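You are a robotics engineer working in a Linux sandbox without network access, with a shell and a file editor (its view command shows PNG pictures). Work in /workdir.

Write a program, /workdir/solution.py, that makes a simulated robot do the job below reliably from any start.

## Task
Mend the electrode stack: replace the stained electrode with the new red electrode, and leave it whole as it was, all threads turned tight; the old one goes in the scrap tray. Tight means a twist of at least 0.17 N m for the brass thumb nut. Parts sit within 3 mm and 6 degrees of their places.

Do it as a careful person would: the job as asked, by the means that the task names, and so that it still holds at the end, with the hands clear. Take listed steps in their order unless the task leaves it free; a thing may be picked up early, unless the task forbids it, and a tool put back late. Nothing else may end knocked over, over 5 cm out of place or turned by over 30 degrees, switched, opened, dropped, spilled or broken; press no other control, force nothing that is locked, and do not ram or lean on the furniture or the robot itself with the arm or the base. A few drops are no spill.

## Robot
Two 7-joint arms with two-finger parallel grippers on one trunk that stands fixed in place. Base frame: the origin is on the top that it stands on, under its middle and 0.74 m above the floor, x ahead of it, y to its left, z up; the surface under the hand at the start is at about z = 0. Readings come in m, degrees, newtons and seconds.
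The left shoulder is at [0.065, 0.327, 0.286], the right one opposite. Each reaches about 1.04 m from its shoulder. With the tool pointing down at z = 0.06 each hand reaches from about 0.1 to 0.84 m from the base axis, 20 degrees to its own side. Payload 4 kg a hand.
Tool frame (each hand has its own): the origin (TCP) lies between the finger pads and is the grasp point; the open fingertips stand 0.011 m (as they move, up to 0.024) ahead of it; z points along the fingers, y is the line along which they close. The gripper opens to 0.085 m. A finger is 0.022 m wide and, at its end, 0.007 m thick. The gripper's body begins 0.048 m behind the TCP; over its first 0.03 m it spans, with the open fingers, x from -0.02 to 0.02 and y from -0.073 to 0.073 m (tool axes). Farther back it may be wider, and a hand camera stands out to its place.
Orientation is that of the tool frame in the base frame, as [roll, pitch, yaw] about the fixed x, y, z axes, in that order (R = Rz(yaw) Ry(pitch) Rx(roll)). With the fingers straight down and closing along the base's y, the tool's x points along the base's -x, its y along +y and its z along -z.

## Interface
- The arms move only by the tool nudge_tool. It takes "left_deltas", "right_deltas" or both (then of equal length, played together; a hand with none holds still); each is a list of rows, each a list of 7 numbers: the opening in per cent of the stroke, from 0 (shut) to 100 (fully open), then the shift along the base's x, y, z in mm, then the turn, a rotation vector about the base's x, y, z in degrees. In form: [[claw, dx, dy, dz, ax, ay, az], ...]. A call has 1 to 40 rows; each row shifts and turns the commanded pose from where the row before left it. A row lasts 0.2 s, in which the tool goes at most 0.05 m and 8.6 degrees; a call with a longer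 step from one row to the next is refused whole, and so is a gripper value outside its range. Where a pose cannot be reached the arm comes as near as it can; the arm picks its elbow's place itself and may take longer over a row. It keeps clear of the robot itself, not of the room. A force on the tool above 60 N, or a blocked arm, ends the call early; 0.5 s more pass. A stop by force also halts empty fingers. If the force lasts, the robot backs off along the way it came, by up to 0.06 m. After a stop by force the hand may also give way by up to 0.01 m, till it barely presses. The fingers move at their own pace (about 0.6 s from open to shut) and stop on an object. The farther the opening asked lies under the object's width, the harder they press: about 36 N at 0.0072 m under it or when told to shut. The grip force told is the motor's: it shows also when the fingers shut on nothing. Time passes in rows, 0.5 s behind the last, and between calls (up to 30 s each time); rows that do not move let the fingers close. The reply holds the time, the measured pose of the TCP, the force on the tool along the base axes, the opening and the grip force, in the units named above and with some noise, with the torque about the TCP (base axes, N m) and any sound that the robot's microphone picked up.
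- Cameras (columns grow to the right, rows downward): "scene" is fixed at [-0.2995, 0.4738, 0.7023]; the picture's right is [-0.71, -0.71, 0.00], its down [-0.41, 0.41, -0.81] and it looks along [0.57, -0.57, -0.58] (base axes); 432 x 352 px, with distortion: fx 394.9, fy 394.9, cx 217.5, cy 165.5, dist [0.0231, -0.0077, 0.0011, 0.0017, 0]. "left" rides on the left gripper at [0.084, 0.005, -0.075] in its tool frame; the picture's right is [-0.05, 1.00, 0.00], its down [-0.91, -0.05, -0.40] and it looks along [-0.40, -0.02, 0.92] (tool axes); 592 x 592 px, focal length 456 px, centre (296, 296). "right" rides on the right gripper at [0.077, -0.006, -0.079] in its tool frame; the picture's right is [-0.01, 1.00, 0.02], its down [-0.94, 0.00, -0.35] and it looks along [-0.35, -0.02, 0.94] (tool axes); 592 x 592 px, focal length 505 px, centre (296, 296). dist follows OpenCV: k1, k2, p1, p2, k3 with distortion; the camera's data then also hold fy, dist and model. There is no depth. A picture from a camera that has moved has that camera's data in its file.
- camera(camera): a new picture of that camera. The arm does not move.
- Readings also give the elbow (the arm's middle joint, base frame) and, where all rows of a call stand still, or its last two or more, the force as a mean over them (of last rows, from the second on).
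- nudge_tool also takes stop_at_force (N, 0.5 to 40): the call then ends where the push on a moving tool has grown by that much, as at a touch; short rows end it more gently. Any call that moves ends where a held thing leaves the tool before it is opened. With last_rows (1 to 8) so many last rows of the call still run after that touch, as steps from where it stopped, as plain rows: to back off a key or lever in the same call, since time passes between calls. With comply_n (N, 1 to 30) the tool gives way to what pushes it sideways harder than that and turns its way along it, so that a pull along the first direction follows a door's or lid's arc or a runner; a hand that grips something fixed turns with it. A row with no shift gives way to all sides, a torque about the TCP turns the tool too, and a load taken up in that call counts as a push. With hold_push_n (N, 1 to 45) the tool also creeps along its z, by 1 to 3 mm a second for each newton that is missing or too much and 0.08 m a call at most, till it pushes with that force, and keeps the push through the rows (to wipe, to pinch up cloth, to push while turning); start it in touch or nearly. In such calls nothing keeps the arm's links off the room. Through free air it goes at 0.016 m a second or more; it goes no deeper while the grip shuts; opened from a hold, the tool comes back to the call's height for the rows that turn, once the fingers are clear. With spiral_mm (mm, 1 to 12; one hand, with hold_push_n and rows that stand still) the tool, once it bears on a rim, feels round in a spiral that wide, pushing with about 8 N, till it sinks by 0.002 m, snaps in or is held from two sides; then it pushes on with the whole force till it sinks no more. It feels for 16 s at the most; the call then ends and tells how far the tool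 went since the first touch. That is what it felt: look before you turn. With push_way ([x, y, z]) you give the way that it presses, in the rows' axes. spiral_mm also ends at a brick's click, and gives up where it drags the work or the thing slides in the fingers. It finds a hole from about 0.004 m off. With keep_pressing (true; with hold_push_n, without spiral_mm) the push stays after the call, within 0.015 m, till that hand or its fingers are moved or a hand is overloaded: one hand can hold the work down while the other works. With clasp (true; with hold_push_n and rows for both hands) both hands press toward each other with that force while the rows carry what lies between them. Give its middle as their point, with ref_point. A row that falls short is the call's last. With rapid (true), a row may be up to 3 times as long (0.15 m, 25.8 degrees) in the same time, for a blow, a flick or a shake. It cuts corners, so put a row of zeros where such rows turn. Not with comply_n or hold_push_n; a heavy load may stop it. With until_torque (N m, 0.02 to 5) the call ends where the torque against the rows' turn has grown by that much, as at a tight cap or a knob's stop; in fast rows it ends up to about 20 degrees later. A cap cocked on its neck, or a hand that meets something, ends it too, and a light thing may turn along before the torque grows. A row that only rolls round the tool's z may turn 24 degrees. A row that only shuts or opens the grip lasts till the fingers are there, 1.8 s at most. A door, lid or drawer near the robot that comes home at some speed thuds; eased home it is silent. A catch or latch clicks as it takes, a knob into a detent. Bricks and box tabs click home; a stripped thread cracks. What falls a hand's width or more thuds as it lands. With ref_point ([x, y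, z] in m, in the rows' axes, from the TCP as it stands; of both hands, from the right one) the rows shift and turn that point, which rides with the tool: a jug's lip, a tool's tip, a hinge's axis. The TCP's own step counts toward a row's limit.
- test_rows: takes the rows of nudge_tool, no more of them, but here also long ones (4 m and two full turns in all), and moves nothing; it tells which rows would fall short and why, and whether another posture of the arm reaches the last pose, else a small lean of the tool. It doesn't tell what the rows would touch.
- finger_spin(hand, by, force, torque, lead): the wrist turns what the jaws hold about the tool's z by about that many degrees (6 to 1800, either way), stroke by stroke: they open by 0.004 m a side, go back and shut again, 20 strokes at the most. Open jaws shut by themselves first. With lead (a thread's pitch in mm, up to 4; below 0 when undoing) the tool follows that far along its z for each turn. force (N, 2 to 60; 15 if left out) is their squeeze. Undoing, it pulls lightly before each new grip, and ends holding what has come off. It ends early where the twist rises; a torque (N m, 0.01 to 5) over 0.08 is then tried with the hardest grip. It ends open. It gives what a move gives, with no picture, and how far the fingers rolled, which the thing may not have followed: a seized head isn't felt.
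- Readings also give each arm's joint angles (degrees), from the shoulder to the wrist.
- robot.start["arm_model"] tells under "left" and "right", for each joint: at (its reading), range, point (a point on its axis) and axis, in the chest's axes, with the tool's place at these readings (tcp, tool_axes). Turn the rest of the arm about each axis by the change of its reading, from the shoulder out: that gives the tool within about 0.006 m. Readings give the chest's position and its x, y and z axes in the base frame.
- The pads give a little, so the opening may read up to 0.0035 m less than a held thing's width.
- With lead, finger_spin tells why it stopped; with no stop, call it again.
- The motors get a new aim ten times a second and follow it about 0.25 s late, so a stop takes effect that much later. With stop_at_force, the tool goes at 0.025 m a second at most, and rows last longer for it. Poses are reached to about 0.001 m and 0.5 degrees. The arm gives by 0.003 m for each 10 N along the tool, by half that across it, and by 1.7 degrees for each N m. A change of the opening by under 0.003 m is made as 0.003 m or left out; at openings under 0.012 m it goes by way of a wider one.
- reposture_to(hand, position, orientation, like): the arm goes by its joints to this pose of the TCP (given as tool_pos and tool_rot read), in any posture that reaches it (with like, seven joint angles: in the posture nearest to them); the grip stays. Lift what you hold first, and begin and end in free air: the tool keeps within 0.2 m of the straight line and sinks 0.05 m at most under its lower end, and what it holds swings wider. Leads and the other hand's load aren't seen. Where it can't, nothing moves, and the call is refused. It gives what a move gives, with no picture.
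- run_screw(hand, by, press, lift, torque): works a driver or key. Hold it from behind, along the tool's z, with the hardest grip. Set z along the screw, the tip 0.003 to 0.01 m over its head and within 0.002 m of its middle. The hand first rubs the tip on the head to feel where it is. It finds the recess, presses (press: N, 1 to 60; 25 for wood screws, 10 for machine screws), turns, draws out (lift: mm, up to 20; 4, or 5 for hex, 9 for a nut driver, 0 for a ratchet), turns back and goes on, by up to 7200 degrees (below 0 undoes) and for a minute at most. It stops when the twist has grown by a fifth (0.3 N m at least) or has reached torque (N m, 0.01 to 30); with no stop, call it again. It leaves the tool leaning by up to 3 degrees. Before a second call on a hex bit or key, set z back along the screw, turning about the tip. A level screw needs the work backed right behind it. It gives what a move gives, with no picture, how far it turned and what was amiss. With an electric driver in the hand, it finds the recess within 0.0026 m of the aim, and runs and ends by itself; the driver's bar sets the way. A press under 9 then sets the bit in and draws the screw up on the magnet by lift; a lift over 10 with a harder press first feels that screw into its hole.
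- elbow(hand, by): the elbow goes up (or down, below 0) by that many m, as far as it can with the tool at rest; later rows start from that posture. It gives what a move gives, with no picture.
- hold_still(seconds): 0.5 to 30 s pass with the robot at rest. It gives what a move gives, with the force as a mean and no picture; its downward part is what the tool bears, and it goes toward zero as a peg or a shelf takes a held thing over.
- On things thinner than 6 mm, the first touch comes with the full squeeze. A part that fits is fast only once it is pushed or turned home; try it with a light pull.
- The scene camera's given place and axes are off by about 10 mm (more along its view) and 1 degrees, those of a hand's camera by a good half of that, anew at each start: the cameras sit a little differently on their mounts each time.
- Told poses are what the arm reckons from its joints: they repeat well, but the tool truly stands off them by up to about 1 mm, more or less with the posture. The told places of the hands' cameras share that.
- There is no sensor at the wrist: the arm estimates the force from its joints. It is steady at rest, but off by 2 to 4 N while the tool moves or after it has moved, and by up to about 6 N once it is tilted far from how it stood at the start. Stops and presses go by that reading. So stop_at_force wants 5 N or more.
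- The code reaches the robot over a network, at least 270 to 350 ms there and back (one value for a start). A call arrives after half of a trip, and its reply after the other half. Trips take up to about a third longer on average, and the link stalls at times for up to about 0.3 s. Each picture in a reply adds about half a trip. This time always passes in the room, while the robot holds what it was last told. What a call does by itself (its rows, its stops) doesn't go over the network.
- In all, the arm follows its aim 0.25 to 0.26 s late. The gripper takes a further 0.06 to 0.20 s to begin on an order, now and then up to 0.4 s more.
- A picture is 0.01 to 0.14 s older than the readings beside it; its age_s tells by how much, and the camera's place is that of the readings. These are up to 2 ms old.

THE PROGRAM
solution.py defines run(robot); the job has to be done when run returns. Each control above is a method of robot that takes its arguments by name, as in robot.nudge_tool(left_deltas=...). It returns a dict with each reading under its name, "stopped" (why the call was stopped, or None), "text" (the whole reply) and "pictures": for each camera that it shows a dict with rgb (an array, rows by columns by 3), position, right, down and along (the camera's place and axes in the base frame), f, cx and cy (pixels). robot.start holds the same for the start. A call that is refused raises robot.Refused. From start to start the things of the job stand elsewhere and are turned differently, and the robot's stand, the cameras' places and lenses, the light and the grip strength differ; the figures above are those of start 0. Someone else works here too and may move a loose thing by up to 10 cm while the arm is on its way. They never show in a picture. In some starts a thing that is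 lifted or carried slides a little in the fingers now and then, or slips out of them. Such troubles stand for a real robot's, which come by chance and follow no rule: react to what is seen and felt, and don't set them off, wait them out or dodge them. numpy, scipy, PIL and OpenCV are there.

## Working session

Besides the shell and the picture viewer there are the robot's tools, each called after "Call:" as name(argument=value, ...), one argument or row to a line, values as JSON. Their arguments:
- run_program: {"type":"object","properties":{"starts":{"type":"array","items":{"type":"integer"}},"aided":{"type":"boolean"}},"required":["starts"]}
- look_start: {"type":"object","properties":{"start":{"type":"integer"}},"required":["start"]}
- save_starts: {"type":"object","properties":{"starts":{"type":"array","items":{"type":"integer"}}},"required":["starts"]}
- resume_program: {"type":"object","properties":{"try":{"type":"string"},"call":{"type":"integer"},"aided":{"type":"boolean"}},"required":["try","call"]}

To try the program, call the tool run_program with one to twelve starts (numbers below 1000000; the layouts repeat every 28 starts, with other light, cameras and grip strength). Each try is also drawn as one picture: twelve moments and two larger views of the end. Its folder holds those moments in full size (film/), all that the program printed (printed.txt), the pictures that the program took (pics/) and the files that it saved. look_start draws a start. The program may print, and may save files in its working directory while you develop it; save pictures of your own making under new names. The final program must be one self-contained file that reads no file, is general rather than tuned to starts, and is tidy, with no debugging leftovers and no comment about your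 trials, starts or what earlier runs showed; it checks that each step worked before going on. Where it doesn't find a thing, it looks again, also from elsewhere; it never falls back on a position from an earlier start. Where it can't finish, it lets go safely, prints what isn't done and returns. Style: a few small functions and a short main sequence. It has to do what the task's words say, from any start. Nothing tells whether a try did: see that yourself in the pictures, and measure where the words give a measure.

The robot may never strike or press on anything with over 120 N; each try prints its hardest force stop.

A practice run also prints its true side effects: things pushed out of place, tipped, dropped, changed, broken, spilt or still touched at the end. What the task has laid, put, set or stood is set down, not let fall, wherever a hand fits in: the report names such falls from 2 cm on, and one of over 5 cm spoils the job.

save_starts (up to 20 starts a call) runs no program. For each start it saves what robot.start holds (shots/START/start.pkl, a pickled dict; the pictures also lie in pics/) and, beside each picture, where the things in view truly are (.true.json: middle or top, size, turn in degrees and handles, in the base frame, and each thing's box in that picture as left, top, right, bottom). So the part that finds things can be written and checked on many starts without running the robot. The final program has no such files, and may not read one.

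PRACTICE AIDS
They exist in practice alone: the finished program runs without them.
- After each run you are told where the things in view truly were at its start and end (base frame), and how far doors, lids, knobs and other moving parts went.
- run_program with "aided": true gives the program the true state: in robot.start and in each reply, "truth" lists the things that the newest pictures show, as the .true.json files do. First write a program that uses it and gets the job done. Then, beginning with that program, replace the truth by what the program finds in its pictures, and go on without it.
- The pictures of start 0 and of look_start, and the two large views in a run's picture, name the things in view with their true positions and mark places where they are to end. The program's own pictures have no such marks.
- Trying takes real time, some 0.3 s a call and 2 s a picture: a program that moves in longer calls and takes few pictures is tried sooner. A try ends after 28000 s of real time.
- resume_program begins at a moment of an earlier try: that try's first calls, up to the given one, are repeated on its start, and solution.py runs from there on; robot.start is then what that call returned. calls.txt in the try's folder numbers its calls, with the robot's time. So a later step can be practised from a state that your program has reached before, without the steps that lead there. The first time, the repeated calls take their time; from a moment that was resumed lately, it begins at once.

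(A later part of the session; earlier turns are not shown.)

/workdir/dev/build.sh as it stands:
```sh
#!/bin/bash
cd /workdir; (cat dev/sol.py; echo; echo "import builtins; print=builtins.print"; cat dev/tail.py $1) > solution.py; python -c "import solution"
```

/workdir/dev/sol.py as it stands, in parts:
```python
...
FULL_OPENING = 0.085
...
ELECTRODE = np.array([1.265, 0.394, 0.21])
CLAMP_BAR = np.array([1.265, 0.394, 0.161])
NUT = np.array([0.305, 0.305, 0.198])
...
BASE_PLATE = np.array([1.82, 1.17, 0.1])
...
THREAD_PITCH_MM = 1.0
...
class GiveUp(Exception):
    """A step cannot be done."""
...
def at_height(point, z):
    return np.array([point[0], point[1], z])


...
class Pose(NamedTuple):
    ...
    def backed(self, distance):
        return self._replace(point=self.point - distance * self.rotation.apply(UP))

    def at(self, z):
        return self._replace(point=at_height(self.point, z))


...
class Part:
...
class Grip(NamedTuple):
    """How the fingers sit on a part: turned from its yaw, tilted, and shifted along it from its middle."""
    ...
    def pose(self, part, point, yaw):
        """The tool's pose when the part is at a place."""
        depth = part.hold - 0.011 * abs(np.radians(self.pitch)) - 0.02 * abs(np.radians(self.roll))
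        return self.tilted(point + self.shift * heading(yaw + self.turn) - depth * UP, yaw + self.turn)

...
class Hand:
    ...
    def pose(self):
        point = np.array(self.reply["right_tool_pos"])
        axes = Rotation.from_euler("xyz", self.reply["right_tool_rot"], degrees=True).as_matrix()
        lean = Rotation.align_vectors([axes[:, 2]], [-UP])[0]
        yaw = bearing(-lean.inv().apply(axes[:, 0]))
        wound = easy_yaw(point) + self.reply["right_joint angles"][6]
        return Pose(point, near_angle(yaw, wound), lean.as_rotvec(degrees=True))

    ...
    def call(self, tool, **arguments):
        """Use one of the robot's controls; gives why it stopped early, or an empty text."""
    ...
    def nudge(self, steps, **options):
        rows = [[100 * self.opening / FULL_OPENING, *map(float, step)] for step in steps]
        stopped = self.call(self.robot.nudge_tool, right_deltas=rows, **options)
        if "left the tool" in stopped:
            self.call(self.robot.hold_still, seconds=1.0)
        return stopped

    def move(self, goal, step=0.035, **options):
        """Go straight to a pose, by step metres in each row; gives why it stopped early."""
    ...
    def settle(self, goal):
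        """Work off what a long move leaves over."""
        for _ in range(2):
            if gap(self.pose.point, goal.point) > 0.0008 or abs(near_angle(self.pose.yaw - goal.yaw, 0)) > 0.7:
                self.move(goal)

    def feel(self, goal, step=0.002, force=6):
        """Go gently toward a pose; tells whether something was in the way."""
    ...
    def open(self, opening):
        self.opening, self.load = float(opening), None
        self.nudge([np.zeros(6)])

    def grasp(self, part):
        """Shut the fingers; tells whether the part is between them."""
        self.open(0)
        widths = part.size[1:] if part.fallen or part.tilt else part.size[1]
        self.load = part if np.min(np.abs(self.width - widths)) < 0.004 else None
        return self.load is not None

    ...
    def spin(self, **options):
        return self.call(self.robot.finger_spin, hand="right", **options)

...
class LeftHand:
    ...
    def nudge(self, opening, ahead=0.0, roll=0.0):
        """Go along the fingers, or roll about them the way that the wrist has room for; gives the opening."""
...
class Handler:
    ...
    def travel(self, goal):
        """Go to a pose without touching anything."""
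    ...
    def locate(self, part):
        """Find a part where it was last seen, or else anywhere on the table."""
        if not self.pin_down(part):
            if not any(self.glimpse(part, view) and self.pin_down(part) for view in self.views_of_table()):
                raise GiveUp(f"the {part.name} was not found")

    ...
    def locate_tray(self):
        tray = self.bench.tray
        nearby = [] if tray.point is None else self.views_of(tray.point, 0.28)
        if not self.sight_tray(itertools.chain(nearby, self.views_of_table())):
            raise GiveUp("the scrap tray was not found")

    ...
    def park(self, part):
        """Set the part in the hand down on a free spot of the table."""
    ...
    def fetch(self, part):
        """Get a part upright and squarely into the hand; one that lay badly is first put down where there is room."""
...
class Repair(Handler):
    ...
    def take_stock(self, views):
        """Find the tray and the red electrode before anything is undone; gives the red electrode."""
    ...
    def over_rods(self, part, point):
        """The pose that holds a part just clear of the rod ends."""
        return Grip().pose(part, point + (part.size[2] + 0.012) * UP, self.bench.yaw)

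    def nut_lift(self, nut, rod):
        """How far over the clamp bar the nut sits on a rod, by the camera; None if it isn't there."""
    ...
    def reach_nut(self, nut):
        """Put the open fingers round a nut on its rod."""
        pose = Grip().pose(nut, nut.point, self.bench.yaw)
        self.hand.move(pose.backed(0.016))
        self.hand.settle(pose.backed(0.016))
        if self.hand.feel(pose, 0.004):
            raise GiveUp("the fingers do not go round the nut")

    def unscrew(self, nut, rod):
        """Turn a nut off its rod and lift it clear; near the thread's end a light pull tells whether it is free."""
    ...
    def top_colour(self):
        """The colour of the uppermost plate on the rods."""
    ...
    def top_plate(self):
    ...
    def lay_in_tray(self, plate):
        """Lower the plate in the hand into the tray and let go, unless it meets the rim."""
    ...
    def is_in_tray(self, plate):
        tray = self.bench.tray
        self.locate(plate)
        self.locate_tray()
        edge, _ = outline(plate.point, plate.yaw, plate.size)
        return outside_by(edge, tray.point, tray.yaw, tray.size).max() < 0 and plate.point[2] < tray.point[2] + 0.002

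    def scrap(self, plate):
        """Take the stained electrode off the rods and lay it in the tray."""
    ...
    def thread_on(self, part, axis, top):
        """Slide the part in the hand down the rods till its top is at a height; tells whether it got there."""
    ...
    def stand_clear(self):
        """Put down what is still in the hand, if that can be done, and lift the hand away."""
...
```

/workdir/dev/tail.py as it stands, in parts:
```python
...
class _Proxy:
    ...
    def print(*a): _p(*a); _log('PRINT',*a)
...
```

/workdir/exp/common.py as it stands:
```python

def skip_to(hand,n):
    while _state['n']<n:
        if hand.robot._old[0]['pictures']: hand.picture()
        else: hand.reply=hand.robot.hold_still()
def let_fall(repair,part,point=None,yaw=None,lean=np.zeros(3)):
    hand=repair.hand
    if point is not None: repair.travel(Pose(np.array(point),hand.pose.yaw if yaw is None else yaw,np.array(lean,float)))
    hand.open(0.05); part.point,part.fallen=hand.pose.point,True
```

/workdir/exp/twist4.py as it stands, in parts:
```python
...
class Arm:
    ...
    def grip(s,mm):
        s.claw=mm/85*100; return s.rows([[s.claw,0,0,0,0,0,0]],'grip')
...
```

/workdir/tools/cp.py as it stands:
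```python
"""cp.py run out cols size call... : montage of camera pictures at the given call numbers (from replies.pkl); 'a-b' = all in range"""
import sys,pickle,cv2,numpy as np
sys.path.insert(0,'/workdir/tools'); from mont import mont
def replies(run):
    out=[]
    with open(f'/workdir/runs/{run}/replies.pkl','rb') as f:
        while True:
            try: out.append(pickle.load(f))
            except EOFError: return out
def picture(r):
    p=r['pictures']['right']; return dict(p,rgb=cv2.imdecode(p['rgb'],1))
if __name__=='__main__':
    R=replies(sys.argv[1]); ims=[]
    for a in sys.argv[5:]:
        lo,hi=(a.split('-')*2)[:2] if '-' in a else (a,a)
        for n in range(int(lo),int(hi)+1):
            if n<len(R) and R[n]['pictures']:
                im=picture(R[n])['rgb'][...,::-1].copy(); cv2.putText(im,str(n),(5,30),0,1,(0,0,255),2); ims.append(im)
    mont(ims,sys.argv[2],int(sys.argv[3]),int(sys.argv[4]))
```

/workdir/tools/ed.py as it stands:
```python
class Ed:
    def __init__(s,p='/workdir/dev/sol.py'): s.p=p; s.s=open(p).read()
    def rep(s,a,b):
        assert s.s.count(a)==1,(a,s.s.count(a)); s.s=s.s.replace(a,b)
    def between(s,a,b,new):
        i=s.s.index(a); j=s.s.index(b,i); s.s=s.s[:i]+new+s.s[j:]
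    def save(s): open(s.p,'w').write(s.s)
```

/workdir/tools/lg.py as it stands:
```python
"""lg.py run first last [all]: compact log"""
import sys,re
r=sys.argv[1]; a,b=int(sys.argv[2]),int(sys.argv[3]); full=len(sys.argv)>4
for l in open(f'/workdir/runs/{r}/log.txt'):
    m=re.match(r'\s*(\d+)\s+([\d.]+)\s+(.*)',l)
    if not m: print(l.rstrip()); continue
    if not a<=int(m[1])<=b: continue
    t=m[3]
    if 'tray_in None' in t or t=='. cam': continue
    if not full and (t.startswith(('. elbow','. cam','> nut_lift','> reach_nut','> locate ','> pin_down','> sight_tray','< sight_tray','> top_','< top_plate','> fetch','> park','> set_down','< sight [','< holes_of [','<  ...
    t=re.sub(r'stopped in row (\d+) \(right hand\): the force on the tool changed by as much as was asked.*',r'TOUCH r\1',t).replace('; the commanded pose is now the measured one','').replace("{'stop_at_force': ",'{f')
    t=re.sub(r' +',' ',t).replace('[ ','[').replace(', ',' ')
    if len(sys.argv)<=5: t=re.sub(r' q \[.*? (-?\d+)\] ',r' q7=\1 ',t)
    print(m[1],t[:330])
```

```bash
cd /workdir && python tools/lg.py 041_start61 335 444 | grep -E "finge|nut_lift|tighten|start_nut|reach" | cut -c1-330; echo; python tools/lg.py 041_start65 218 245 | cut -c1-250; echo;  python tools/lg.py 041_start64 85 125 | grep -E "finge|nut_lift|TOUCH"| cut -c1-300
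```

```text
343 . finge 0 {'by': 360 'lead': 1.0} [0.291 -0.0534 0.1545] [-179.7 -0.2 -82.8] F [2.3 3.0 0.4] w 0.0343 q7=-106 e0.67 fingers rolled: 360.0 strokes: 3
347 < nut_lift 0.0044
347 > tighten <thumb nut [0.2921 -0.0527 0.1402] 180.0> [0.2921 -0.0527 0.1351]
349 < nut_lift 0.0046
352 . finge 0 {'by': 1800 'lead': 1.0 'torque': 0.35} [0.2914 -0.0522 0.1512] [-179.9 0.3 177.7] F [0.6 1.7 -1.1] w 0.0343 q7=-176 e0.56 fingers rolled: 1000.0 strokes: 6
356 < nut_lift 0.0014
359 . finge 0 {'by': 1800 'lead': 1.0 'torque': 0.35} [0.2917 -0.0524 0.1488] [179.6 -0.7 -134.2] F [-1.3 0.9 -1.7] w 0.0343 q7=-151 e0.65 fingers rolled: 911.0 strokes: 7 stopped: it turns too hard or the strokes slip at about 0.24 N m
363 < nut_lift -0.0006
366 . finge 0 {'by': 1800 'lead': 1.0 'torque': 0.27999999999999997} [0.2912 -0.0525 0.1499] [-179.6 0.0 -14.3] F [1.1 1.2 0.0] w 0.0348 q7=-44 e0.67 fingers rolled: 287.0 strokes: 4 stopped: the twist at the wrist rose to the torque asked for
370 < nut_lift -0.0006
370 > start_nut <thumb nut [0.196 -0.076 0.0136] -82.6> [0.3018 -0.127 0.1351]
392 . finge 0 {'by': 360 'lead': 1.0} [0.3015 -0.1267 0.1524] [-179.6 0.0 -82.7] F [1.0 1.3 -0.3] w 0.034 q7=-92 e0.67 fingers rolled: 360.0 strokes: 3
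396 < nut_lift 0.0050
396 > tighten <thumb nut [0.3018 -0.127 0.1407] 120.0> [0.3018 -0.127 0.1351]
398 < nut_lift 0.0049
401 . finge 0 {'by': 1800 'lead': 1.0 'torque': 0.35} [0.3027 -0.1268 0.151 ] [-179.4 -0.1 156.7] F [-0.2 2.7 -1.9] w 0.034 q7=-176 e0.52 fingers rolled: 1020.0 strokes: 6
403 . nudge 7 [0.3026 -0.128 0.3806] [-179.5 0.0 157.1] F [1.1 4.0 -0.6] w 0.0393 q7=-175 e0.55 right hand out of reach approached as far as the arm can: row 7 (row 7: joint 6 7 at its end (1 is at the shoulder); short by 0.009 m and 0.0 degrees)
408 < nut_lift 0.0021
411 . finge 0 {'by': 1800 'lead': 1.0 'torque': 0.35} [0.3021 -0.1268 0.1488] [179.4 0.0 -154.0] F [1.6 1.8 0.1] w 0.034 q7=-147 e0.64 fingers rolled: 971.0 strokes: 7
415 < nut_lift -0.0006
418 . finge 0 {'by': 1800 'lead': 1.0 'torque': 0.35} [0.3019 -0.127 0.1494] [-179.8 0.0 -63.2] F [1.2 1.2 -0.5] w 0.0343 q7=-72 e0.67 fingers rolled: 328.0 strokes: 4 stopped: the twist at the wrist rose to the torque asked for
422 < nut_lift -0.0005
422 > tighten <thumb nut [0.2921 -0.0527 0.1352] 180.0> [0.2921 -0.0527 0.1351]
425 < nut_lift -0.0012
428 . finge 0 {'by': 1800 'lead': 1.0 'torque': 0.35} [0.2917 -0.0527 0.1483] [-179.9 0.0 79.4] F [-1.9 1.8 0.0] w 0.0343 q7=44 e0.68 fingers rolled: 11.0 strokes: 2 stopped: the twist at the wrist rose to the torque asked for
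432 < nut_lift -0.0010
432 > tighten <thumb nut [0.3018 -0.127 0.1352] 120.0> [0.3018 -0.127 0.1351]
435 < nut_lift -0.0009
438 . finge 0 {'by': 1800 'lead': 1.0 'torque': 0.35} [0.302 -0.1267 0.1486] [180.0 0.1 86.1] F [0.4 2.4 0.7] w 0.0343 q7=59 e0.69 fingers rolled: 11.0 strokes: 2 stopped: the twist at the wrist rose to the torque asked for
442 < nut_lift -0.0011

218 < pin_down True <yellow electrode [0.2126 0.2444 0.0128] 175.0>
218 < choose_grip G(180 0 0 0 0.016)
223 < still_there True
225 < still_there False
226 < pick False
226 > pick <yellow electrode [0.2126 0.2444 0.0128] 175.0>
228 . nudge 12 [0.2585 0.2634 0.3683] [179.6 -0.8 94.7] F [1.6 0.9 0.0] w 0.0469 q7=23 e0.52 right hand out of reach approached as far as the arm can: row 12 (row 12: joint 6 at its end (1 is at the shoulder); short by 0.003 m and 3.0 degrees)
232 < pin_down True <yellow electrode [0.2434 0.2967 0.0134] 176.4>
232 < choose_grip G(0 0 0 0 0.016)
236 < still_there True
238 < still_there True
240 > thread_on <yellow electrode [0.2434 0.2967 0.0134] 176.4> [0.2507 -0.0056 0.139 ] 0.0784

86 . finge 0 {'by': -1800 'lead': -1.0} [0.2802 -0.0059 0.1648] [-179.6 0.6 -85.5] F [1.1 -0.3 -0.1] w 0.0375 q7=169 e0.58 fingers rolled: -890.0 strokes: 6
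90 < nut_lift 0.0024
93 . finge 0 {'by': -1800 'lead': -1.0} [0.2806 -0.0063 0.1671] [179.9 0.0 -85.2] F [0.9 0.5 0.4] w 0.0373 q7=169 e0.57 fingers rolled: -890.0 strokes: 6
97 < nut_lift 0.0056
100 . finge 0 {'by': -1800 'lead': -1.0} [0.2804 -0.0065 0.1685] [179.8 -0.4 134.0] F [1.5 0.7 0.4] w 0.0375 q7=54 e0.66 fingers rolled: -722.0 strokes: 9 stopped: it turns too hard or the strokes slip at about 0.62 N m
102 . nudge 7 {f8} [0.2804 -0.0065 0.1685] [179.8 -0.4 134.0] F [1.5 0.6 0.4] w 0.0248 q7=54 e0.66 TOUCH r3
106 < nut_lift 0.0070
109 . finge 0 {'by': -1800 'lead': -1.0} [0.2803 -0.0066 0.1699] [179.7 0.3 52.0] F [1.6 -0.2 1.4] w 0.0375 q7=-16 e0.67 fingers rolled: -488.0 strokes: 9
111 . nudge 7 {f8} [0.2803 -0.0066 0.17 ] [179.7 0.3 52.0] F [1.6 -0.3 1.3] w 0.0244 q7=-16 e0.67 TOUCH r3
115 < nut_lift 0.0069
120 . finge 0 {'by': -1800 'lead': -1.0} [0.2803 -0.0061 0.1689] [-179.9 0.2 109.5] F [1.4 1.1 0.3] w 0.0375 q7=34 e0.67 fingers rolled: -368.0 strokes: 7
122 . nudge 7 {f8} [0.2804 -0.0062 0.1689] [-179.9 0.2 109.5] F [0.7 1.5 0.4] w 0.0248 q7=34 e0.67 TOUCH r3
```

```bash
cd /workdir && python tools/lg.py 041_start64 40 140 all | grep -E "finge|< nut_lift|TOUCH|TRUE|unscrew"| cut -c1-260; python tools/lg.py 041_start61 345 444 all | grep -E "finge|TRUE"| cut -c1-260
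```

```text
43 . nudge 25 {f6} [0.2691 0.0328 0.156 ] [-179.8 -0.1 105.6] F [1.0 0.6 1.2] w 0.0 q7=36 e0.66 TOUCH r15
44 . nudge 27 {f6} [0.2692 0.0331 0.156 ] [-179.8 -0.1 105.1] F [1.0 0.7 1.2] w 0.0 q7=35 e0.66 TOUCH r4
45 > unscrew <thumb nut [0.259 0.0729 0.1476] -74.7> [0.259 0.0729 0.1476]
49 < nut_lift -0.0002
53 . finge 0 {'by': -1800 'lead': -1.0} [0.2596 0.0725 0.1637] [-179.4 0.1 -84.5] F [0.5 0.4 0.9] w 0.0375 q7=169 e0.58 fingers rolled: -890.0 strokes: 6
57 . cam TRUE brass thumb nut [0.26 0.073 0.143] y94.0 t0 z[0.135 0.151];
57 < nut_lift 0.0022
61 . finge 0 {'by': -1800 'lead': -1.0} [0.2595 0.0728 0.1658] [-179.5 0.2 -84.4] F [1.1 1.3 0.1] w 0.0373 q7=169 e0.57 fingers rolled: -890.0 strokes: 6
65 . cam TRUE brass thumb nut [0.26 0.073 0.145] y-98.0 t0 z[0.137 0.153];
65 < nut_lift 0.0049
68 . finge 0 {'by': -1800 'lead': -1.0} [0.2593 0.0734 0.1734] [-179.7 0.1 -84.3] F [1.4 0.4 -0.6] w 0.0244 q7=170 e0.57 fingers rolled: -710.0 strokes: 5 stopped: it has come off its thread and is still held
74 . nudge 26 {f6} [0.1646 0.0361 0.0276] [180.0 0.0 105.3] F [0.7 0.5 -0.1] w 0.0244 q7=2 e0.61 TOUCH r23
75 . nudge 13 {f6} [0.1647 0.0367 0.0279] [180.0 0.0 105.3] F [0.6 0.4 0.0] w 0.0244 q7=2 e0.61 TOUCH r5
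77 > unscrew <thumb nut [0.2807 -0.0062 0.1476] -74.7> [0.2807 -0.0062 0.1476]
81 . cam TRUE brass thumb nut [0.164 0.036 0.006] y83.0 t0 z[-0.002 0.015];
81 < nut_lift 0.0002
86 . finge 0 {'by': -1800 'lead': -1.0} [0.2802 -0.0059 0.1648] [-179.6 0.6 -85.5] F [1.1 -0.3 -0.1] w 0.0375 q7=169 e0.58 fingers rolled: -890.0 strokes: 6
90 . cam TRUE green electrode [0.27 0.033 0.042] y-75.0 t0 z[0.033 0.05]; blue electrode [0.27 0.033 0.111] y-75.0 t0 z[0.102 0.119]; clamp bar [0.27 0.033 0.126] y-75.0 t0 z[0.119 0.132]; brass thumb nut [0.28 -0.007 0.143] y94.0 t0 z[0.135 0.151];
90 < nut_lift 0.0024
93 . finge 0 {'by': -1800 'lead': -1.0} [0.2806 -0.0063 0.1671] [179.9 0.0 -85.2] F [0.9 0.5 0.4] w 0.0373 q7=169 e0.57 fingers rolled: -890.0 strokes: 6
97 . cam TRUE brass thumb nut [0.28 -0.007 0.145] y-99.0 t0 z[0.137 0.153];
97 < nut_lift 0.0056
100 . finge 0 {'by': -1800 'lead': -1.0} [0.2804 -0.0065 0.1685] [179.8 -0.4 134.0] F [1.5 0.7 0.4] w 0.0375 q7=54 e0.66 fingers rolled: -722.0 strokes: 9 stopped: it turns too hard or the strokes slip at about 0.62 N m
102 . nudge 7 {f8} [0.2804 -0.0065 0.1685] [179.8 -0.4 134.0] F [1.5 0.6 0.4] w 0.0248 q7=54 e0.66 TOUCH r3
106 . cam TRUE brass thumb nut [0.28 -0.007 0.147] y-110.0 t0 z[0.139 0.155];
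106 < nut_lift 0.0070
109 . finge 0 {'by': -1800 'lead': -1.0} [0.2803 -0.0066 0.1699] [179.7 0.3 52.0] F [1.6 -0.2 1.4] w 0.0375 q7=-16 e0.67 fingers rolled: -488.0 strokes: 9
111 . nudge 7 {f8} [0.2803 -0.0066 0.17 ] [179.7 0.3 52.0] F [1.6 -0.3 1.3] w 0.0244 q7=-16 e0.67 TOUCH r3
115 < nut_lift 0.0069
120 . finge 0 {'by': -1800 'lead': -1.0} [0.2803 -0.0061 0.1689] [-179.9 0.2 109.5] F [1.4 1.1 0.3] w 0.0375 q7=34 e0.67 fingers rolled: -368.0 strokes: 7
122 . nudge 7 {f8} [0.2804 -0.0062 0.1689] [-179.9 0.2 109.5] F [0.7 1.5 0.4] w 0.0248 q7=34 e0.67 TOUCH r3
126 < nut_lift 0.0070
131 . finge 0 {'by': -1800 'lead': -1.0} [0.2808 -0.0065 0.173 ] [179.8 0.2 -84.6] F [1.4 0.6 0.2] w 0.0248 q7=168 e0.56 fingers rolled: -170.0 strokes: 2 stopped: it has come off its thread and is still held
137 . nudge 27 {f6} [0.1798 -0.0279 0.0271] [179.7 0.2 105.3] F [0.8 0.7 1.8] w 0.0248 q7=-4 e0.63 TOUCH r23
138 . nudge 12 {f6} [0.18 -0.0276 0.0271] [179.7 0.2 105.3] F [1.1 0.9 1.7] w 0.0248 q7=-4 e0.63 TOUCH r4
352 . finge 0 {'by': 1800 'lead': 1.0 'torque': 0.35} [0.2914 -0.0522 0.1512] [-179.9 0.3 177.7] F [0.6 1.7 -1.1] w 0.0343 q7=-176 e0.56 fingers rolled: 1000.0 strokes: 6
359 . finge 0 {'by': 1800 'lead': 1.0 'torque': 0.35} [0.2917 -0.0524 0.1488] [179.6 -0.7 -134.2] F [-1.3 0.9 -1.7] w 0.0343 q7=-151 e0.65 fingers rolled: 911.0 strokes: 7 stopped: it turns too hard or the strokes slip at about 0.24 N m
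363 . cam TRUE yellow electrode [0.297 -0.089 0.069] y-82.0 t0 z[0.061 0.077];
366 . finge 0 {'by': 1800 'lead': 1.0 'torque': 0.27999999999999997} [0.2912 -0.0525 0.1499] [-179.6 0.0 -14.3] F [1.1 1.2 0.0] w 0.0348 q7=-44 e0.67 fingers rolled: 287.0 strokes: 4 stopped: the twist at the wrist rose to the torque asked for
370 . cam TRUE red electrode [0.297 -0.09 0.053] y-82.0 t0 z[0.045 0.062];
392 . finge 0 {'by': 360 'lead': 1.0} [0.3015 -0.1267 0.1524] [-179.6 0.0 -82.7] F [1.0 1.3 -0.3] w 0.034 q7=-92 e0.67 fingers rolled: 360.0 strokes: 3
401 . finge 0 {'by': 1800 'lead': 1.0 'torque': 0.35} [0.3027 -0.1268 0.151 ] [-179.4 -0.1 156.7] F [-0.2 2.7 -1.9] w 0.034 q7=-176 e0.52 fingers rolled: 1020.0 strokes: 6
411 . finge 0 {'by': 1800 'lead': 1.0 'torque': 0.35} [0.3021 -0.1268 0.1488] [179.4 0.0 -154.0] F [1.6 1.8 0.1] w 0.034 q7=-147 e0.64 fingers rolled: 971.0 strokes: 7
415 . cam TRUE green electrode [0.297 -0.089 0.037] y-82.0 t0 z[0.03 0.045]; clamp bar [0.296 -0.09 0.114] y-82.0 t0 z[0.108 0.12];
418 . finge 0 {'by': 1800 'lead': 1.0 'torque': 0.35} [0.3019 -0.127 0.1494] [-179.8 0.0 -63.2] F [1.2 1.2 -0.5] w 0.0343 q7=-72 e0.67 fingers rolled: 328.0 strokes: 4 stopped: the twist at the wrist rose to the torque asked for
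428 . finge 0 {'by': 1800 'lead': 1.0 'torque': 0.35} [0.2917 -0.0527 0.1483] [-179.9 0.0 79.4] F [-1.9 1.8 0.0] w 0.0343 q7=44 e0.68 fingers rolled: 11.0 strokes: 2 stopped: the twist at the wrist rose to the torque asked for
438 . finge 0 {'by': 1800 'lead': 1.0 'torque': 0.35} [0.302 -0.1267 0.1486] [180.0 0.1 86.1] F [0.4 2.4 0.7] w 0.0343 q7=59 e0.69 fingers rolled: 11.0 strokes: 2 stopped: the twist at the wrist rose to the torque asked for
```

```bash
cd /workdir && cat > /tmp/o.py <<'EOF'
import sys; sys.path[:0]=['/workdir/tools']
from cp import replies
R=replies('041_start64')
for n in (81,90,97,106,115,126):
    print(n,R[n].get('time'),[(t['centre'],t['yaw'],t.get('tilt')) for t in R[n]['truth'] if 'nut' in t['name']])
for n in (93,100,101,102,103,109,110,111,120,131):
    print(n,R[n]['time'],R[n]['right_tool_pos'],R[n]['right_force'],R[n]['right_torque'],[l for l in R[n]['text'].split('\n') if not l.startswith(('time','left_','right_','chest'))])
EOF
python /tmp/o.py; grep -l "too hard" runs/0{18,30,31,41}*/log.txt | while read f; do echo $f; grep "finge" $f | grep -A3 "too hard" | sed -E "s/.*\{'by': (-?[0-9]+).*fingers/\1 /" ; done
```

```text
81 None [([0.164, 0.036, 0.006], 83.0, 0), ([0.28, -0.007, 0.14], -75.0, 0)]
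90 None [([0.164, 0.036, 0.006], 83.0, 0), ([0.28, -0.007, 0.143], 94.0, 0)]
97 None [([0.164, 0.036, 0.006], 83.0, 0), ([0.28, -0.007, 0.145], -99.0, 0)]
106 None [([0.164, 0.036, 0.006], 83.0, 0), ([0.28, -0.007, 0.147], -110.0, 0)]
115 None [([0.164, 0.036, 0.006], 83.0, 0), ([0.28, -0.007, 0.147], -105.0, 0)]
126 None [([0.164, 0.036, 0.006], 83.0, 0), ([0.28, -0.007, 0.147], -105.0, 0)]
93 522.2 [0.2806, -0.0063, 0.1671] [0.9, 0.5, 0.4] [-0.09, 0.21, -0.03] ['fingers rolled: -890.0', 'strokes: 6']
100 628.3 [0.2804, -0.0065, 0.1685] [1.5, 0.7, 0.4] [-0.12, 0.29, 0.15] ['fingers rolled: -722.0', 'strokes: 9', 'stopped: it turns too hard, or the strokes slip, at about 0.62 N m']
101 629.8 [0.2804, -0.0065, 0.1685] [1.5, 0.6, 0.5] [-0.1, 0.3, 0.14] ["right joints allow a turn about the tool's z of: [320.0, -170.0]"]
102 631.2 [0.2804, -0.0065, 0.1685] [1.5, 0.6, 0.4] [-0.11, 0.32, 0.14] ["right joints allow a turn about the tool's z of: [320.0, -170.0]", "stopped in row 3 (right hand): the force on the tool changed by as much as was asked; the commanded pose now lies on the row's line, as far along as the tool got"]
103 632.6 [0.2804, -0.0065, 0.1685] [1.6, 0.8, 0.4] [-0.11, 0.3, 0.14] ["right joints allow a turn about the tool's z of: [320.0, -170.0]"]
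109 716.1 [0.2803, -0.0066, 0.1699] [1.6, -0.2, 1.4] [0.08, 0.33, 0.07] ['fingers rolled: -488.0', 'strokes: 9']
110 717.4 [0.2803, -0.0066, 0.17] [1.6, -0.1, 1.4] [0.07, 0.33, 0.08] ["right joints allow a turn about the tool's z of: [220.0, -250.0]"]
111 718.8 [0.2803, -0.0066, 0.17] [1.6, -0.3, 1.3] [0.07, 0.34, 0.07] ["right joints allow a turn about the tool's z of: [220.0, -250.0]", "stopped in row 3 (right hand): the force on the tool changed by as much as was asked; the commanded pose now lies on the row's line, as far along as the tool got"]
120 794.2 [0.2803, -0.0061, 0.1689] [1.4, 1.1, 0.3] [-0.04, 0.33, 0.12] ['fingers rolled: -368.0', 'strokes: 7']
131 816.2 [0.2808, -0.0065, 0.173] [1.4, 0.6, 0.2] [-0.13, 0.28, -0.03] ['fingers rolled: -170.0', 'strokes: 2', 'stopped: it has come off its thread and is still held']
runs/030_start34/log.txt
-1800  rolled: -193.0 strokes: 7 stopped: it turns too hard, or the strokes slip, at about 0.84 N m
-1800  rolled: -190.0 strokes: 2 stopped: it has come off its thread and is still held
360  rolled: 360.0 strokes: 3
1800  rolled: 950.0 strokes: 6
runs/030_start35/log.txt
-1800  rolled: -170.0 strokes: 6 stopped: it turns too hard, or the strokes slip, at about 0.90 N m
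-1800  rolled: -170.0 strokes: 2 stopped: it has come off its thread and is still held
-1800  rolled: -900.0 strokes: 6
-1800  rolled: -900.0 strokes: 6
runs/041_start61/log.txt
1800  rolled: 911.0 strokes: 7 stopped: it turns too hard, or the strokes slip, at about 0.24 N m
1800  rolled: 287.0 strokes: 4 stopped: the twist at the wrist rose to the torque asked for
360  rolled: 360.0 strokes: 3
1800  rolled: 1020.0 strokes: 6
runs/041_start64/log.txt
-1800  rolled: -722.0 strokes: 9 stopped: it turns too hard, or the strokes slip, at about 0.62 N m
-1800  rolled: -488.0 strokes: 9
-1800  rolled: -368.0 strokes: 7
-1800  rolled: -170.0 strokes: 2 stopped: it has come off its thread and is still held
```

```bash
cd /workdir && cat > exp/jam1.py <<'EOF'
REPLAY=('041_start64',106)
class Skip(Exception): pass
def truth(hand):
    r=hand.robot.camera(camera='right')
    print('  ',[(t['centre'],t['yaw'],t.get('tilt')) for t in r['truth'] if 'nut' in t['name'] and t['centre'][2]>0.05],hand.reply['right_tool_pos'],hand.reply['right_force'],hand.reply['right_torque'],[l[:90] for l in hand.reply['text'].split('\n') if l.startswith(('stop','fing','strok','heard'))])
def mend(repair,views,to_do):
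    red=repair.take_stock(views)
    hand=repair.hand; b=repair.bench
    skip_to(hand,106); hand.opening=.041
    nut=Part("thumb nut","brass",NUT*b.unit,b.rods[1],b.yaw)
    print(repair.nut_lift(nut,b.rods[1])); truth(hand)
    repair.reach_nut(nut); hand.grasp(nut); truth(hand)
    for k in range(3):
        hand.nudge([[0,0,0,0,0,2]]*5,until_torque=0.2); truth(hand)
    print('in')
    for k in range(3):
        hand.nudge([[0,0,0,0,0,-4]]*5); truth(hand)
    print('out')
    for k in range(6):
        hand.nudge([[0,0,0,0,0,4]]*5,until_torque=0.2); truth(hand)
    print(hand.feel(hand.pose.backed(0.02),0.003,8)); truth(hand)
EOF
dev/build.sh "exp/common.py exp/jam1.py"
```

```text
(no output)
```

Call:
resume_program(
  try="runs/041_start64",
  call=106,
  aided=true,
)

```text
start 64: the program ran to its end; ended at 686 s after 37 calls; force stops 0; side effects: none; picture: runs/042_start64/film.png
truly, at the start (base frame, m): white electrode middle [0.27, 0.033, 0.023], turned -75.0 degrees; green electrode middle [0.27, 0.033, 0.041], turned -75.0 degrees; red electrode middle [0.227, 0.187, 0.007], turned 92.0 degrees; yellow electrode middle [0.27, 0.033, 0.076], turned -75.0 degrees; purple electrode middle [0.27, 0.033, 0.093], turned -75.0 degrees; blue electrode middle [0.27, 0.033, 0.11], turned -75.0 degrees; clamp bar middle [0.27, 0.033, 0.125], turned -75.0 degrees; brass thumb nut middle [0.26, 0.073, 0.14], turned -75.0 degrees; brass thumb nut middle [0.28, -0.007, 0.14], turned -75.0 degrees; stained electrode middle [0.27, 0.033, 0.059], turned -75.0 degrees; scrap tray inside top [0.211, -0.21, 0.003], turned -72.0 degrees; leaflet middle [0.504, 0.055, 0.131], turned -57.0 degrees; scrap tray middle [0.211, -0.21, 0.012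], turned -72.0 degrees
truly, at the end (base frame, m): white electrode middle [0.27, 0.033, 0.023], turned -75.0 degrees; green electrode middle [0.27, 0.033, 0.042], turned -75.0 degrees; red electrode middle [0.227, 0.187, 0.007], turned 92.0 degrees; yellow electrode middle [0.27, 0.033, 0.076], turned -75.0 degrees; purple electrode middle [0.27, 0.033, 0.093], turned -75.0 degrees; blue electrode middle [0.27, 0.033, 0.111], turned -75.0 degrees; clamp bar middle [0.27, 0.033, 0.126], turned -75.0 degrees; brass thumb nut middle [0.164, 0.036, 0.006], turned 83.0 degrees; brass thumb nut middle [0.28, -0.007, 0.147], turned -46.0 degrees; stained electrode middle [0.27, 0.033, 0.059], turned -75.0 degrees; scrap tray inside top [0.211, -0.21, 0.003], turned -72.0 degrees; leaflet middle [0.504, 0.055, 0.131], turned -57.0 degrees; scrap tray middle [0.211, -0.21, 0.012], turned -72.0 degrees
0.006820441388410453
   [([0.28, -0.007, 0.147], -110.0, 0)] [0.2803, -0.0061, 0.1979] [1.6, 1.3, 0.1] [-0.1, 0.31, 0.04] []
   [([0.28, -0.007, 0.147], -110.0, 0)] [0.2801, -0.0062, 0.1682] [2.2, 1.2, 0.4] [-0.2, 0.46, 0.23] []
   [([0.28, -0.007, 0.147], -107.0, 0)] [0.2801, -0.0062, 0.1682] [1.5, 2.3, 0.3] [-0.22, 0.35, 0.21] ['stopped in row 4 (right hand): the torque grew by the amount asked; the commanded pose is ']
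   [([0.28, -0.007, 0.147], -107.0, 0)] [0.2801, -0.0062, 0.1682] [1.7, 1.4, 0.1] [-0.05, 0.34, 0.04] ['stopped in row 3 (right hand): the torque grew by the amount asked; the commanded pose is ']
   [([0.28, -0.007, 0.147], -106.0, 0)] [0.2801, -0.0063, 0.1682] [1.3, 1.2, 0.8] [-0.04, 0.27, 0.15] ['stopped in row 5 (right hand): the torque grew by the amount asked; the commanded pose is ']
in
   [([0.28, -0.007, 0.147], -126.0, 0)] [0.2801, -0.0062, 0.1682] [0.7, 0.2, -0.1] [-0.01, 0.14, 0.17] []
   [([0.28, -0.007, 0.147], -146.0, 0)] [0.2801, -0.0062, 0.1681] [2.3, 0.3, 0.3] [0.04, 0.38, 0.25] []
   [([0.28, -0.007, 0.147], -166.0, 0)] [0.2802, -0.0062, 0.1681] [2.2, 0.9, 0.2] [-0.08, 0.34, 0.22] []
out
   [([0.28, -0.007, 0.147], -146.0, 0)] [0.2801, -0.0062, 0.1681] [1.8, 0.1, 0.9] [0.04, 0.36, 0.11] []
   [([0.28, -0.007, 0.147], -126.0, 0)] [0.2801, -0.0062, 0.1682] [1.3, 1.0, 0.3] [-0.01, 0.41, 0.2] []
   [([0.28, -0.006, 0.147], -106.0, 0)] [0.28, -0.0062, 0.1682] [2.0, 0.8, 0.8] [-0.13, 0.35, 0.08] []
   [([0.28, -0.006, 0.147], -86.0, 0)] [0.2799, -0.006, 0.1683] [1.5, 0.2, 0.8] [0.05, 0.31, -0.03] []
   [([0.28, -0.006, 0.147], -66.0, 0)] [0.28, -0.006, 0.1682] [0.3, 0.0, 0.4] [0.18, 0.15, 0.09] []
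   [([0.28, -0.006, 0.147], -46.0, 0)] [0.2799, -0.006, 0.1683] [1.7, 0.6, 0.7] [0.0, 0.36, 0.03] []
False
   [([0.28, -0.006, 0.167], -46.0, 0)] [0.2797, -0.0064, 0.1882] [1.4, 0.7, -0.3] [0.01, 0.34, 0.03] []
calls 143 sim 685.5 cpu 3
```

```bash
cd /workdir; cat > /tmp/o.py <<'EOF'
import sys,re,glob; sys.path[:0]=['/workdir/tools']
from cp import replies
import numpy as np
for d in sorted(glob.glob('/workdir/runs/041_*')):
    R=replies(d.split('/')[-1]); out=[]
    for n,r in enumerate(R):
        m=re.search(r'fingers rolled: (\d+)',r.get('text',''))
        if not m: continue
        p=np.array(r['right_tool_pos'])
        def nut(rng):
            for k in rng:
                if R[k]['pictures'] and 'time' not in R[k]:
                    for t in R[k]['truth']:
                        if 'nut' in t['name'] and np.linalg.norm(np.array(t['centre'])[:2]-p[:2])<.005: return t
                    return None
        a,b=nut(range(n-1,0,-1)),nut(range(n+1,len(R)))
        if not a or not b: continue
        roll=int(m[1]); slip=(roll-(a['yaw']-b['yaw'])+180)%360-180
        s=r['stopped'] or ''
        out.append('%d(s%d%s)'%(roll,slip,'T' if 'asked' in s else 'H' if s else ''))
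    print(d[-2:],*out)
EOF
python /tmp/o.py
```

```text
56 950(s0) 950(s2) 320(s-12T) 960(s2) 960(s1) 278(s-16T) 21(s20T) 1(s-6T)
57 1020(s6) 984(s21T) 940(s-2) 940(s10) 11(s-3T) 209(s-151T) 22(s19T)
58 970(s0) 970(s0) 263(s-6T) 990(s-1) 990(s-1) 187(s-10T) 1(s8T) 1(s-1T)
59 980(s-1) 980(s0) 222(s-19T) 1000(s0) 1000(s-3) 151(s1T) 2(s2T) 1(s0T)
60 940(s1) 940(s0) 301(s-43T) 960(s2) 960(s1) 318(s-34T) 11(s11T) 27(s28T)
61 1000(s5) 911(s-78H) 287(s-129T) 1020(s0) 971(s-29) 328(s-117T) 11(s7T) 11(s11T)
62 950(s-1) 680(s1T) 970(s1) 572(s-14T) 1(s2T) 10(s0T)
63 980(s-1) 980(s1) 401(s-11T) 1000(s0) 1000(s1) 243(s-43T) 0(s1T) 1(s1T)
64 960(s-2) 960(s-3) 169(s-72T) 980(s-3) 980(s-1) 175(s-65T) 47(s-10T) 26(s7T)
65 940(s-2) 670(s-6T) 960(s2) 561(s-14T) 21(s21T) 19(s9T)
```

```bash
cd /workdir && cat > /tmp/o.py <<'EOF'
import sys,re,glob; sys.path[:0]=['/workdir/tools']
from cp import replies
import numpy as np
for d in sorted(glob.glob('/workdir/runs/%s_*'%sys.argv[1])):
    R=replies(d.split('/')[-1]); out={}; 
    L={int(m[1]):m[2] for l in open(d+'/log.txt') if (m:=re.match(r'\s*(\d+).*< nut_lift (\S+)',l))}
    ym=np.mean([t['centre'][1] for t in R[0]['truth'] if 'nut' in t['name']])
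    for n,r in enumerate(R):
        m=re.search(r'fingers rolled: (-?\d+)',r.get('text',''))
        if not m: continue
        p=np.array(r['right_tool_pos'])
        s=r['stopped'] or ''
        nxt=[k for k in L if n<k<n+10]
        out.setdefault(p[1]>ym,[]).append('%s%s(%s)'%(m[1],'T' if 'asked' in s else 'O' if 'come off' in s else 'H' if s else '',('%.1f'%(1000*float(L[nxt[0]])) if nxt and L[nxt[0]]!='None' and 'come off' not in s else '')))
    for k,v in out.items():
        a=[int(re.match(r'-?\d+',x)[0]) for x in v]
        print(d[-2:],sum(x for x in a if x<0),sum(x for x in a if x>0),*v)
EOF
cp /tmp/o.py tools/nuts.py; python tools/nuts.py 041
```

```text
56 -2700 2601 -900(2.6) -900(4.9) -900O() 360(6.2) 950(3.1) 950(0.8) 320T(0.6) 21T(0.0)
56 -2550 2559 -910(2.3) -910(4.8) -730O() 360(6.6) 960(3.3) 960(0.4) 278T(-0.1) 1T(0.2)
57 -2220 2573 -920(2.4) -920(4.6) -380O() 360(4.7) 1020(2.1) 984T(-0.2) 209T(-0.1)
57 -1940 2273 -920(3.4) -820(5.8) -200O() 360(4.1) 940(2.2) 940(-0.0) 11T(-0.2) 22T(-0.1)
58 -2340 2564 -900(3.1) -900(5.6) -540O() 360(5.9) 970(3.2) 970(0.6) 263T(-0.3) 1T(-0.0)
58 -2160 2528 -900(3.2) -900(5.6) -360O() 360(5.4) 990(3.0) 990(0.3) 187T(0.1) 1T(-0.3)
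59 -2490 2544 -890(1.9) -890(4.5) -710O() 360(5.7) 980(3.2) 980(0.6) 222T(0.4) 2T(-0.1)
59 -2120 2512 -880(3.1) -890(5.6) -350O() 360(5.4) 1000(2.8) 1000(0.2) 151T(-0.5) 1T(0.0)
60 -2370 2552 -910(2.4) -910(4.8) -550O() 360(5.6) 940(3.1) 940(0.7) 301T(-0.5) 11T(-0.9)
60 -2010 2625 -910(4.0) -910(5.7) -190O() 360(5.7) 960(2.5) 960(-0.1) 318T(-0.5) 27T(-1.2)
61 -2340 2569 -900(1.6) -900(4.2) -540O() 360(4.4) 1000(1.4) 911H(-0.6) 287T(-0.6) 11T(-1.0)
61 -2340 2690 -900(2.2) -900(4.6) -540O() 360(5.0) 1020(2.1) 971(-0.6) 328T(-0.5) 11T(-1.1)
62 -1980 1991 -900(2.7) -900(5.2) -180O() 360(4.1) 950(1.4) 680T(0.0) 1T(-0.5)
62 -1820 1912 -910(2.6) -910O() 360(4.3) 970(1.3) 572T(-0.4) 10T(-0.2)
63 -2670 2721 -890(2.4) -890(5.3) -890O() 360(7.0) 980(4.0) 980(1.2) 401T(0.5) 0T(0.5)
63 -2700 2604 -900(2.9) -900(5.0) -900O() 360(6.3) 1000(3.7) 1000(0.6) 243T(-0.4) 1T(0.3)
64 -2490 2496 -890(2.2) -890(4.9) -710O() 360(6.3) 960(2.9) 960(0.5) 169T(0.1) 47T(-0.6)
64 -3528 2521 -890(2.4) -890(5.6) -722H(7.0) -488(6.9) -368(7.0) -170O() 360(6.1) 980(2.8) 980(0.1) 175T(-0.6) 26T(-0.2)
65 -1660 1991 -920(3.0) -740O() 360(4.3) 940(1.2) 670T(-0.1) 21T(-0.1)
65 -2070 1900 -930(2.3) -930(5.4) -210O() 360(4.0) 960(1.1) 561T(-0.1) 19T(0.4)
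```

```bash
cd /workdir && cat > /tmp/e5.py <<'EOF'
import sys; sys.path.insert(0,'/workdir/tools')
from ed import Ed
e=Ed()
e.between('    def unscrew(self','    def top_colour','''    def unscrew(self, nut, rod, lift):
        """Undo a nut by some turns; tells whether it is now free and in the hand.

        Near the thread's end a light pull tries it. One that holds is turned back a little, in case it has caught.
        """
        hand, self.grip = self.hand, Grip()
        self.reach_nut(nut)
        came_off = "come off" in hand.spin(by=-1800, lead=-THREAD_PITCH_MM)
        if (came_off or lift > 0.0035) and hand.grasp(nut):
            if not hand.feel(hand.pose.at(self.over_rods(nut, rod).point[2]), 0.003, 8):
                return True
            hand.spin(by=90, lead=THREAD_PITCH_MM)
        return False

    def remove_nut(self, rod):
        """Take the nut off a rod and put it on the table; gives the nut."""
        nut = Part("thumb nut", "brass", NUT * self.bench.unit, rod, self.bench.yaw)
        self.bench.parts.append(nut)
        for _ in range(12):
            lift = self.nut_lift(nut, rod)
            if lift is None:
                nut.fallen = True
                self.locate(nut)
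                return nut
            with slip_noted():
                if self.unscrew(nut, rod, lift):
                    self.park(nut)
                    return nut
        raise GiveUp(f"a {nut.name} does not come off")

''')
e.between('    def top_plate(self','    def pose_in_tray','''    def top_plate(self):
        """The uppermost plate on the rods."""
        bench, colour = self.bench, self.top_colour()
        if bench.pile_top == bench.bar_top and colour == "grey":
            return Part("clamp bar", colour, CLAMP_BAR * bench.unit)
        if bench.pile_top < bench.table + (BASE_PLATE[2] + ELECTRODE[2]) * bench.unit:
            raise GiveUp("no stained electrode was found")
        if colour in ("red", "brown"):
            return Part("stained electrode", "brown", ELECTRODE * bench.unit)
        return Part(f"{colour} electrode", colour, ELECTRODE * bench.unit)

    def lift_off(self, plate):
        """Draw the uppermost plate up off the rods; tells whether that worked."""
        hand, bench, self.grip = self.hand, self.bench, Grip()
        seat, clear = at_height(bench.middle, bench.pile_top), self.over_rods(plate, bench.middle)
        hand.open(plate.opening)
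        self.travel(clear)
        hand.settle(clear)
        if hand.feel(self.grip.pose(plate, seat, bench.yaw), 0.005) or not hand.grasp(plate):
            return False
        return not (hand.feel(clear, 0.005, 12) and hand.move(hand.pose.at(clear.point[2]), 0.003, comply_n=2))

    def remove_plate(self, plate, put_down):
        """Take the uppermost plate off the rods and put it down; if it slips back on them, take it again."""
        for _ in range(5):
            plate.fallen = False
            with slip_noted():
                if not self.lift_off(plate):
                    continue
                put_down(plate)
            if plate.fallen and self.top_plate().name == plate.name:
                continue
            self.bench.pile_top -= plate.size[2]
            self.bench.parts.append(plate)
            if plate.fallen:
                self.locate(plate)
            return
        raise GiveUp(f"the {plate.name} does not come off the rods")

''')
e.between('    def scrap(self','    def thread_on','''    def scrap(self, plate):
        """Take the stained electrode off the rods and see that it ends up in the tray."""
        self.locate_tray()
        self.remove_plate(plate, self.lay_in_tray)
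        for _ in range(5):
            if self.is_in_tray(plate):
                return
            with slip_noted():
                self.fetch(plate)
                self.lay_in_tray(plate)
        raise GiveUp("the stained electrode is not in the scrap tray")

''')
e.rep('''        """Lower the plate in the hand into the tray and let go, unless it meets the rim."""''','''        """Lower the plate in the hand into the tray and let go; if it meets the rim, put it on the table."""''')
e.rep('''            plate.point, plate.yaw = at_height(self.bench.tray.point, self.bench.table + plate.size[2]), pose.yaw
        hand.move(above, 0.015)
''','''            plate.point = at_height(self.bench.tray.point, self.bench.table + plate.size[2])
            plate.yaw, plate.fallen = pose.yaw, False
        hand.move(above, 0.015)
        if hand.load:
            self.park(plate)
''')
e.rep('''            try:
                self.fetch(plate)
                if not self.thread_on(plate, bench.middle, bench.pile_top + plate.size[2]):
                    hand.move(hand.pose.at(clear), 0.005)
                    self.park(plate)
                    continue
            except Dropped as mishap:
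                print(mishap)
''','''            with slip_noted():
                self.fetch(plate)
                if not self.thread_on(plate, bench.middle, bench.pile_top + plate.size[2]):
                    hand.move(hand.pose.at(clear), 0.005)
                    self.park(plate)
                    continue
''')
e.rep('''            try:
                self.fetch(nut)
''','''            with slip_noted():
                self.fetch(nut)
''')
e.rep('''                self.hand.load = None
                self.hand.spin(by=360, lead=THREAD_PITCH_MM)
            except Dropped as mishap:
                print(mishap)
''','''                self.hand.spin(by=360, lead=THREAD_PITCH_MM)
''')
e.between('    def stand_clear','def mend','''    def stand_clear(self):
        """Put down what is still in the hand, on a free spot or else right here, and lift the hand away."""
        hand = self.hand
        with slip_noted(), contextlib.suppress(GiveUp):
            if hand.load:
                self.park(hand.load)
        with slip_noted():
            if hand.load:
                hand.feel(hand.pose.at(self.bench.table), 0.004)
        hand.open(min(hand.width + 0.012, FULL_OPENING))
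        hand.move(hand.pose.at(0.33), 0.02)


''')
e.rep('        repair.remove_plate(plate)\n','        repair.remove_plate(plate, repair.park)\n')
e.rep('import itertools\n','import contextlib\nimport itertools\n')
e.rep('''    """A step cannot be done."""
''','''    """A step cannot be done."""


@contextlib.contextmanager
def slip_noted():
    """Leave the enclosed steps if the part in the hand slips out, and say so."""
    try:
        yield
    except Dropped as mishap:
        print(mishap)
''')
e.rep('''    def spin(self, **options):
        return self.call(self.robot.finger_spin, hand="right", **options)
''','''    def spin(self, by, **options):
        """Turn the nut between the fingers along its thread; gives why that stopped early."""
        self.load, lead = None, THREAD_PITCH_MM if by > 0 else -THREAD_PITCH_MM
        return self.call(self.robot.finger_spin, hand="right", by=by, lead=lead, **options)
''')
import re
e.s=re.sub(r'spin\(by=(-?\d+), lead=-?THREAD_PITCH_MM',r'spin(\1',e.s)
e.rep('''    @property
    def corners(self):''','''    @property
    def opening(self):
        """How wide the fingers open to go round it."""
        return self.size[1] + 0.016

    @property
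    def corners(self):''')
e.s=re.sub(r'(part|plate|nut)\.size\[1\] \+ 0\.016',r'\1.opening',e.s)
e.rep('''        bench = self.bench
        for turn in (0, -50, 50):
''','''        bench = self.bench
        if self.hand.width < 0.02:
            self.hand.open(0.045)
        for turn in (0, -50, 50):
''')
e.save()
EOF
python /tmp/e5.py; grep -n "opening" dev/sol.py | sed -n 1,60p; awk 'length>120{print FILENAME": "FNR": "length}' dev/sol.py; python -m pyflakes dev/sol.py 2>&1 | head
```

```text
403:    height = ndimage.grey_opening(height, 2)
448:    def opening(self):
512:        self.heights = ndimage.grey_opening(self.heights, 3)
534:def clearance(obstacles, pose, opening, load=None):
537:    boxes = [(-0.012, 0.012, opening / 2 + 0.008, FINGERTIP), (-0.012, 0.012, opening / 2 + 0.014, 0.012),
538:             (-0.018, 0.018, opening / 2 + 0.033, -0.022), (-0.02, 0.02, 0.07, -0.055),
565:        self.opening = FULL_OPENING
603:        rows = [[100 * self.opening / FULL_OPENING, *map(float, step)] for step in steps]
644:    def open(self, opening):
645:        self.opening, self.load = float(opening), None
680:    def nudge(self, opening, ahead=0.0, roll=0.0):
681:        """Go along the fingers, or roll about them the way that the wrist has room for; gives the opening."""
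686:        right.call(right.robot.nudge_tool, left_deltas=[[100 * opening / FULL_OPENING, *step.ravel().tolist()]] * count)
994:        bench, obstacles, opening = self.bench, self.bench.obstacles(part), part.opening
1002:                if reachable(pose) and clearance(obstacles, pose, opening) > 0.012:
1004:                    if clearance(obstacles, level, opening, part.size + spare) > 0.012:
1038:        hand, left, opening = self.hand, LeftHand(self.hand), plate.opening
1045:            left.nudge(opening, ahead=0.08)
1048:                hand.open(opening)
1054:            left.nudge(opening)
1055:            left.nudge(opening, ahead=-0.08)
1109:        self.hand.open(nut.opening)
1185:        hand.open(plate.opening)
1283:            hand.open(plate.opening)
dev/sol.py: 544: 121
dev/sol.py: 545: 121
python3.13: No module named pyflakes
```

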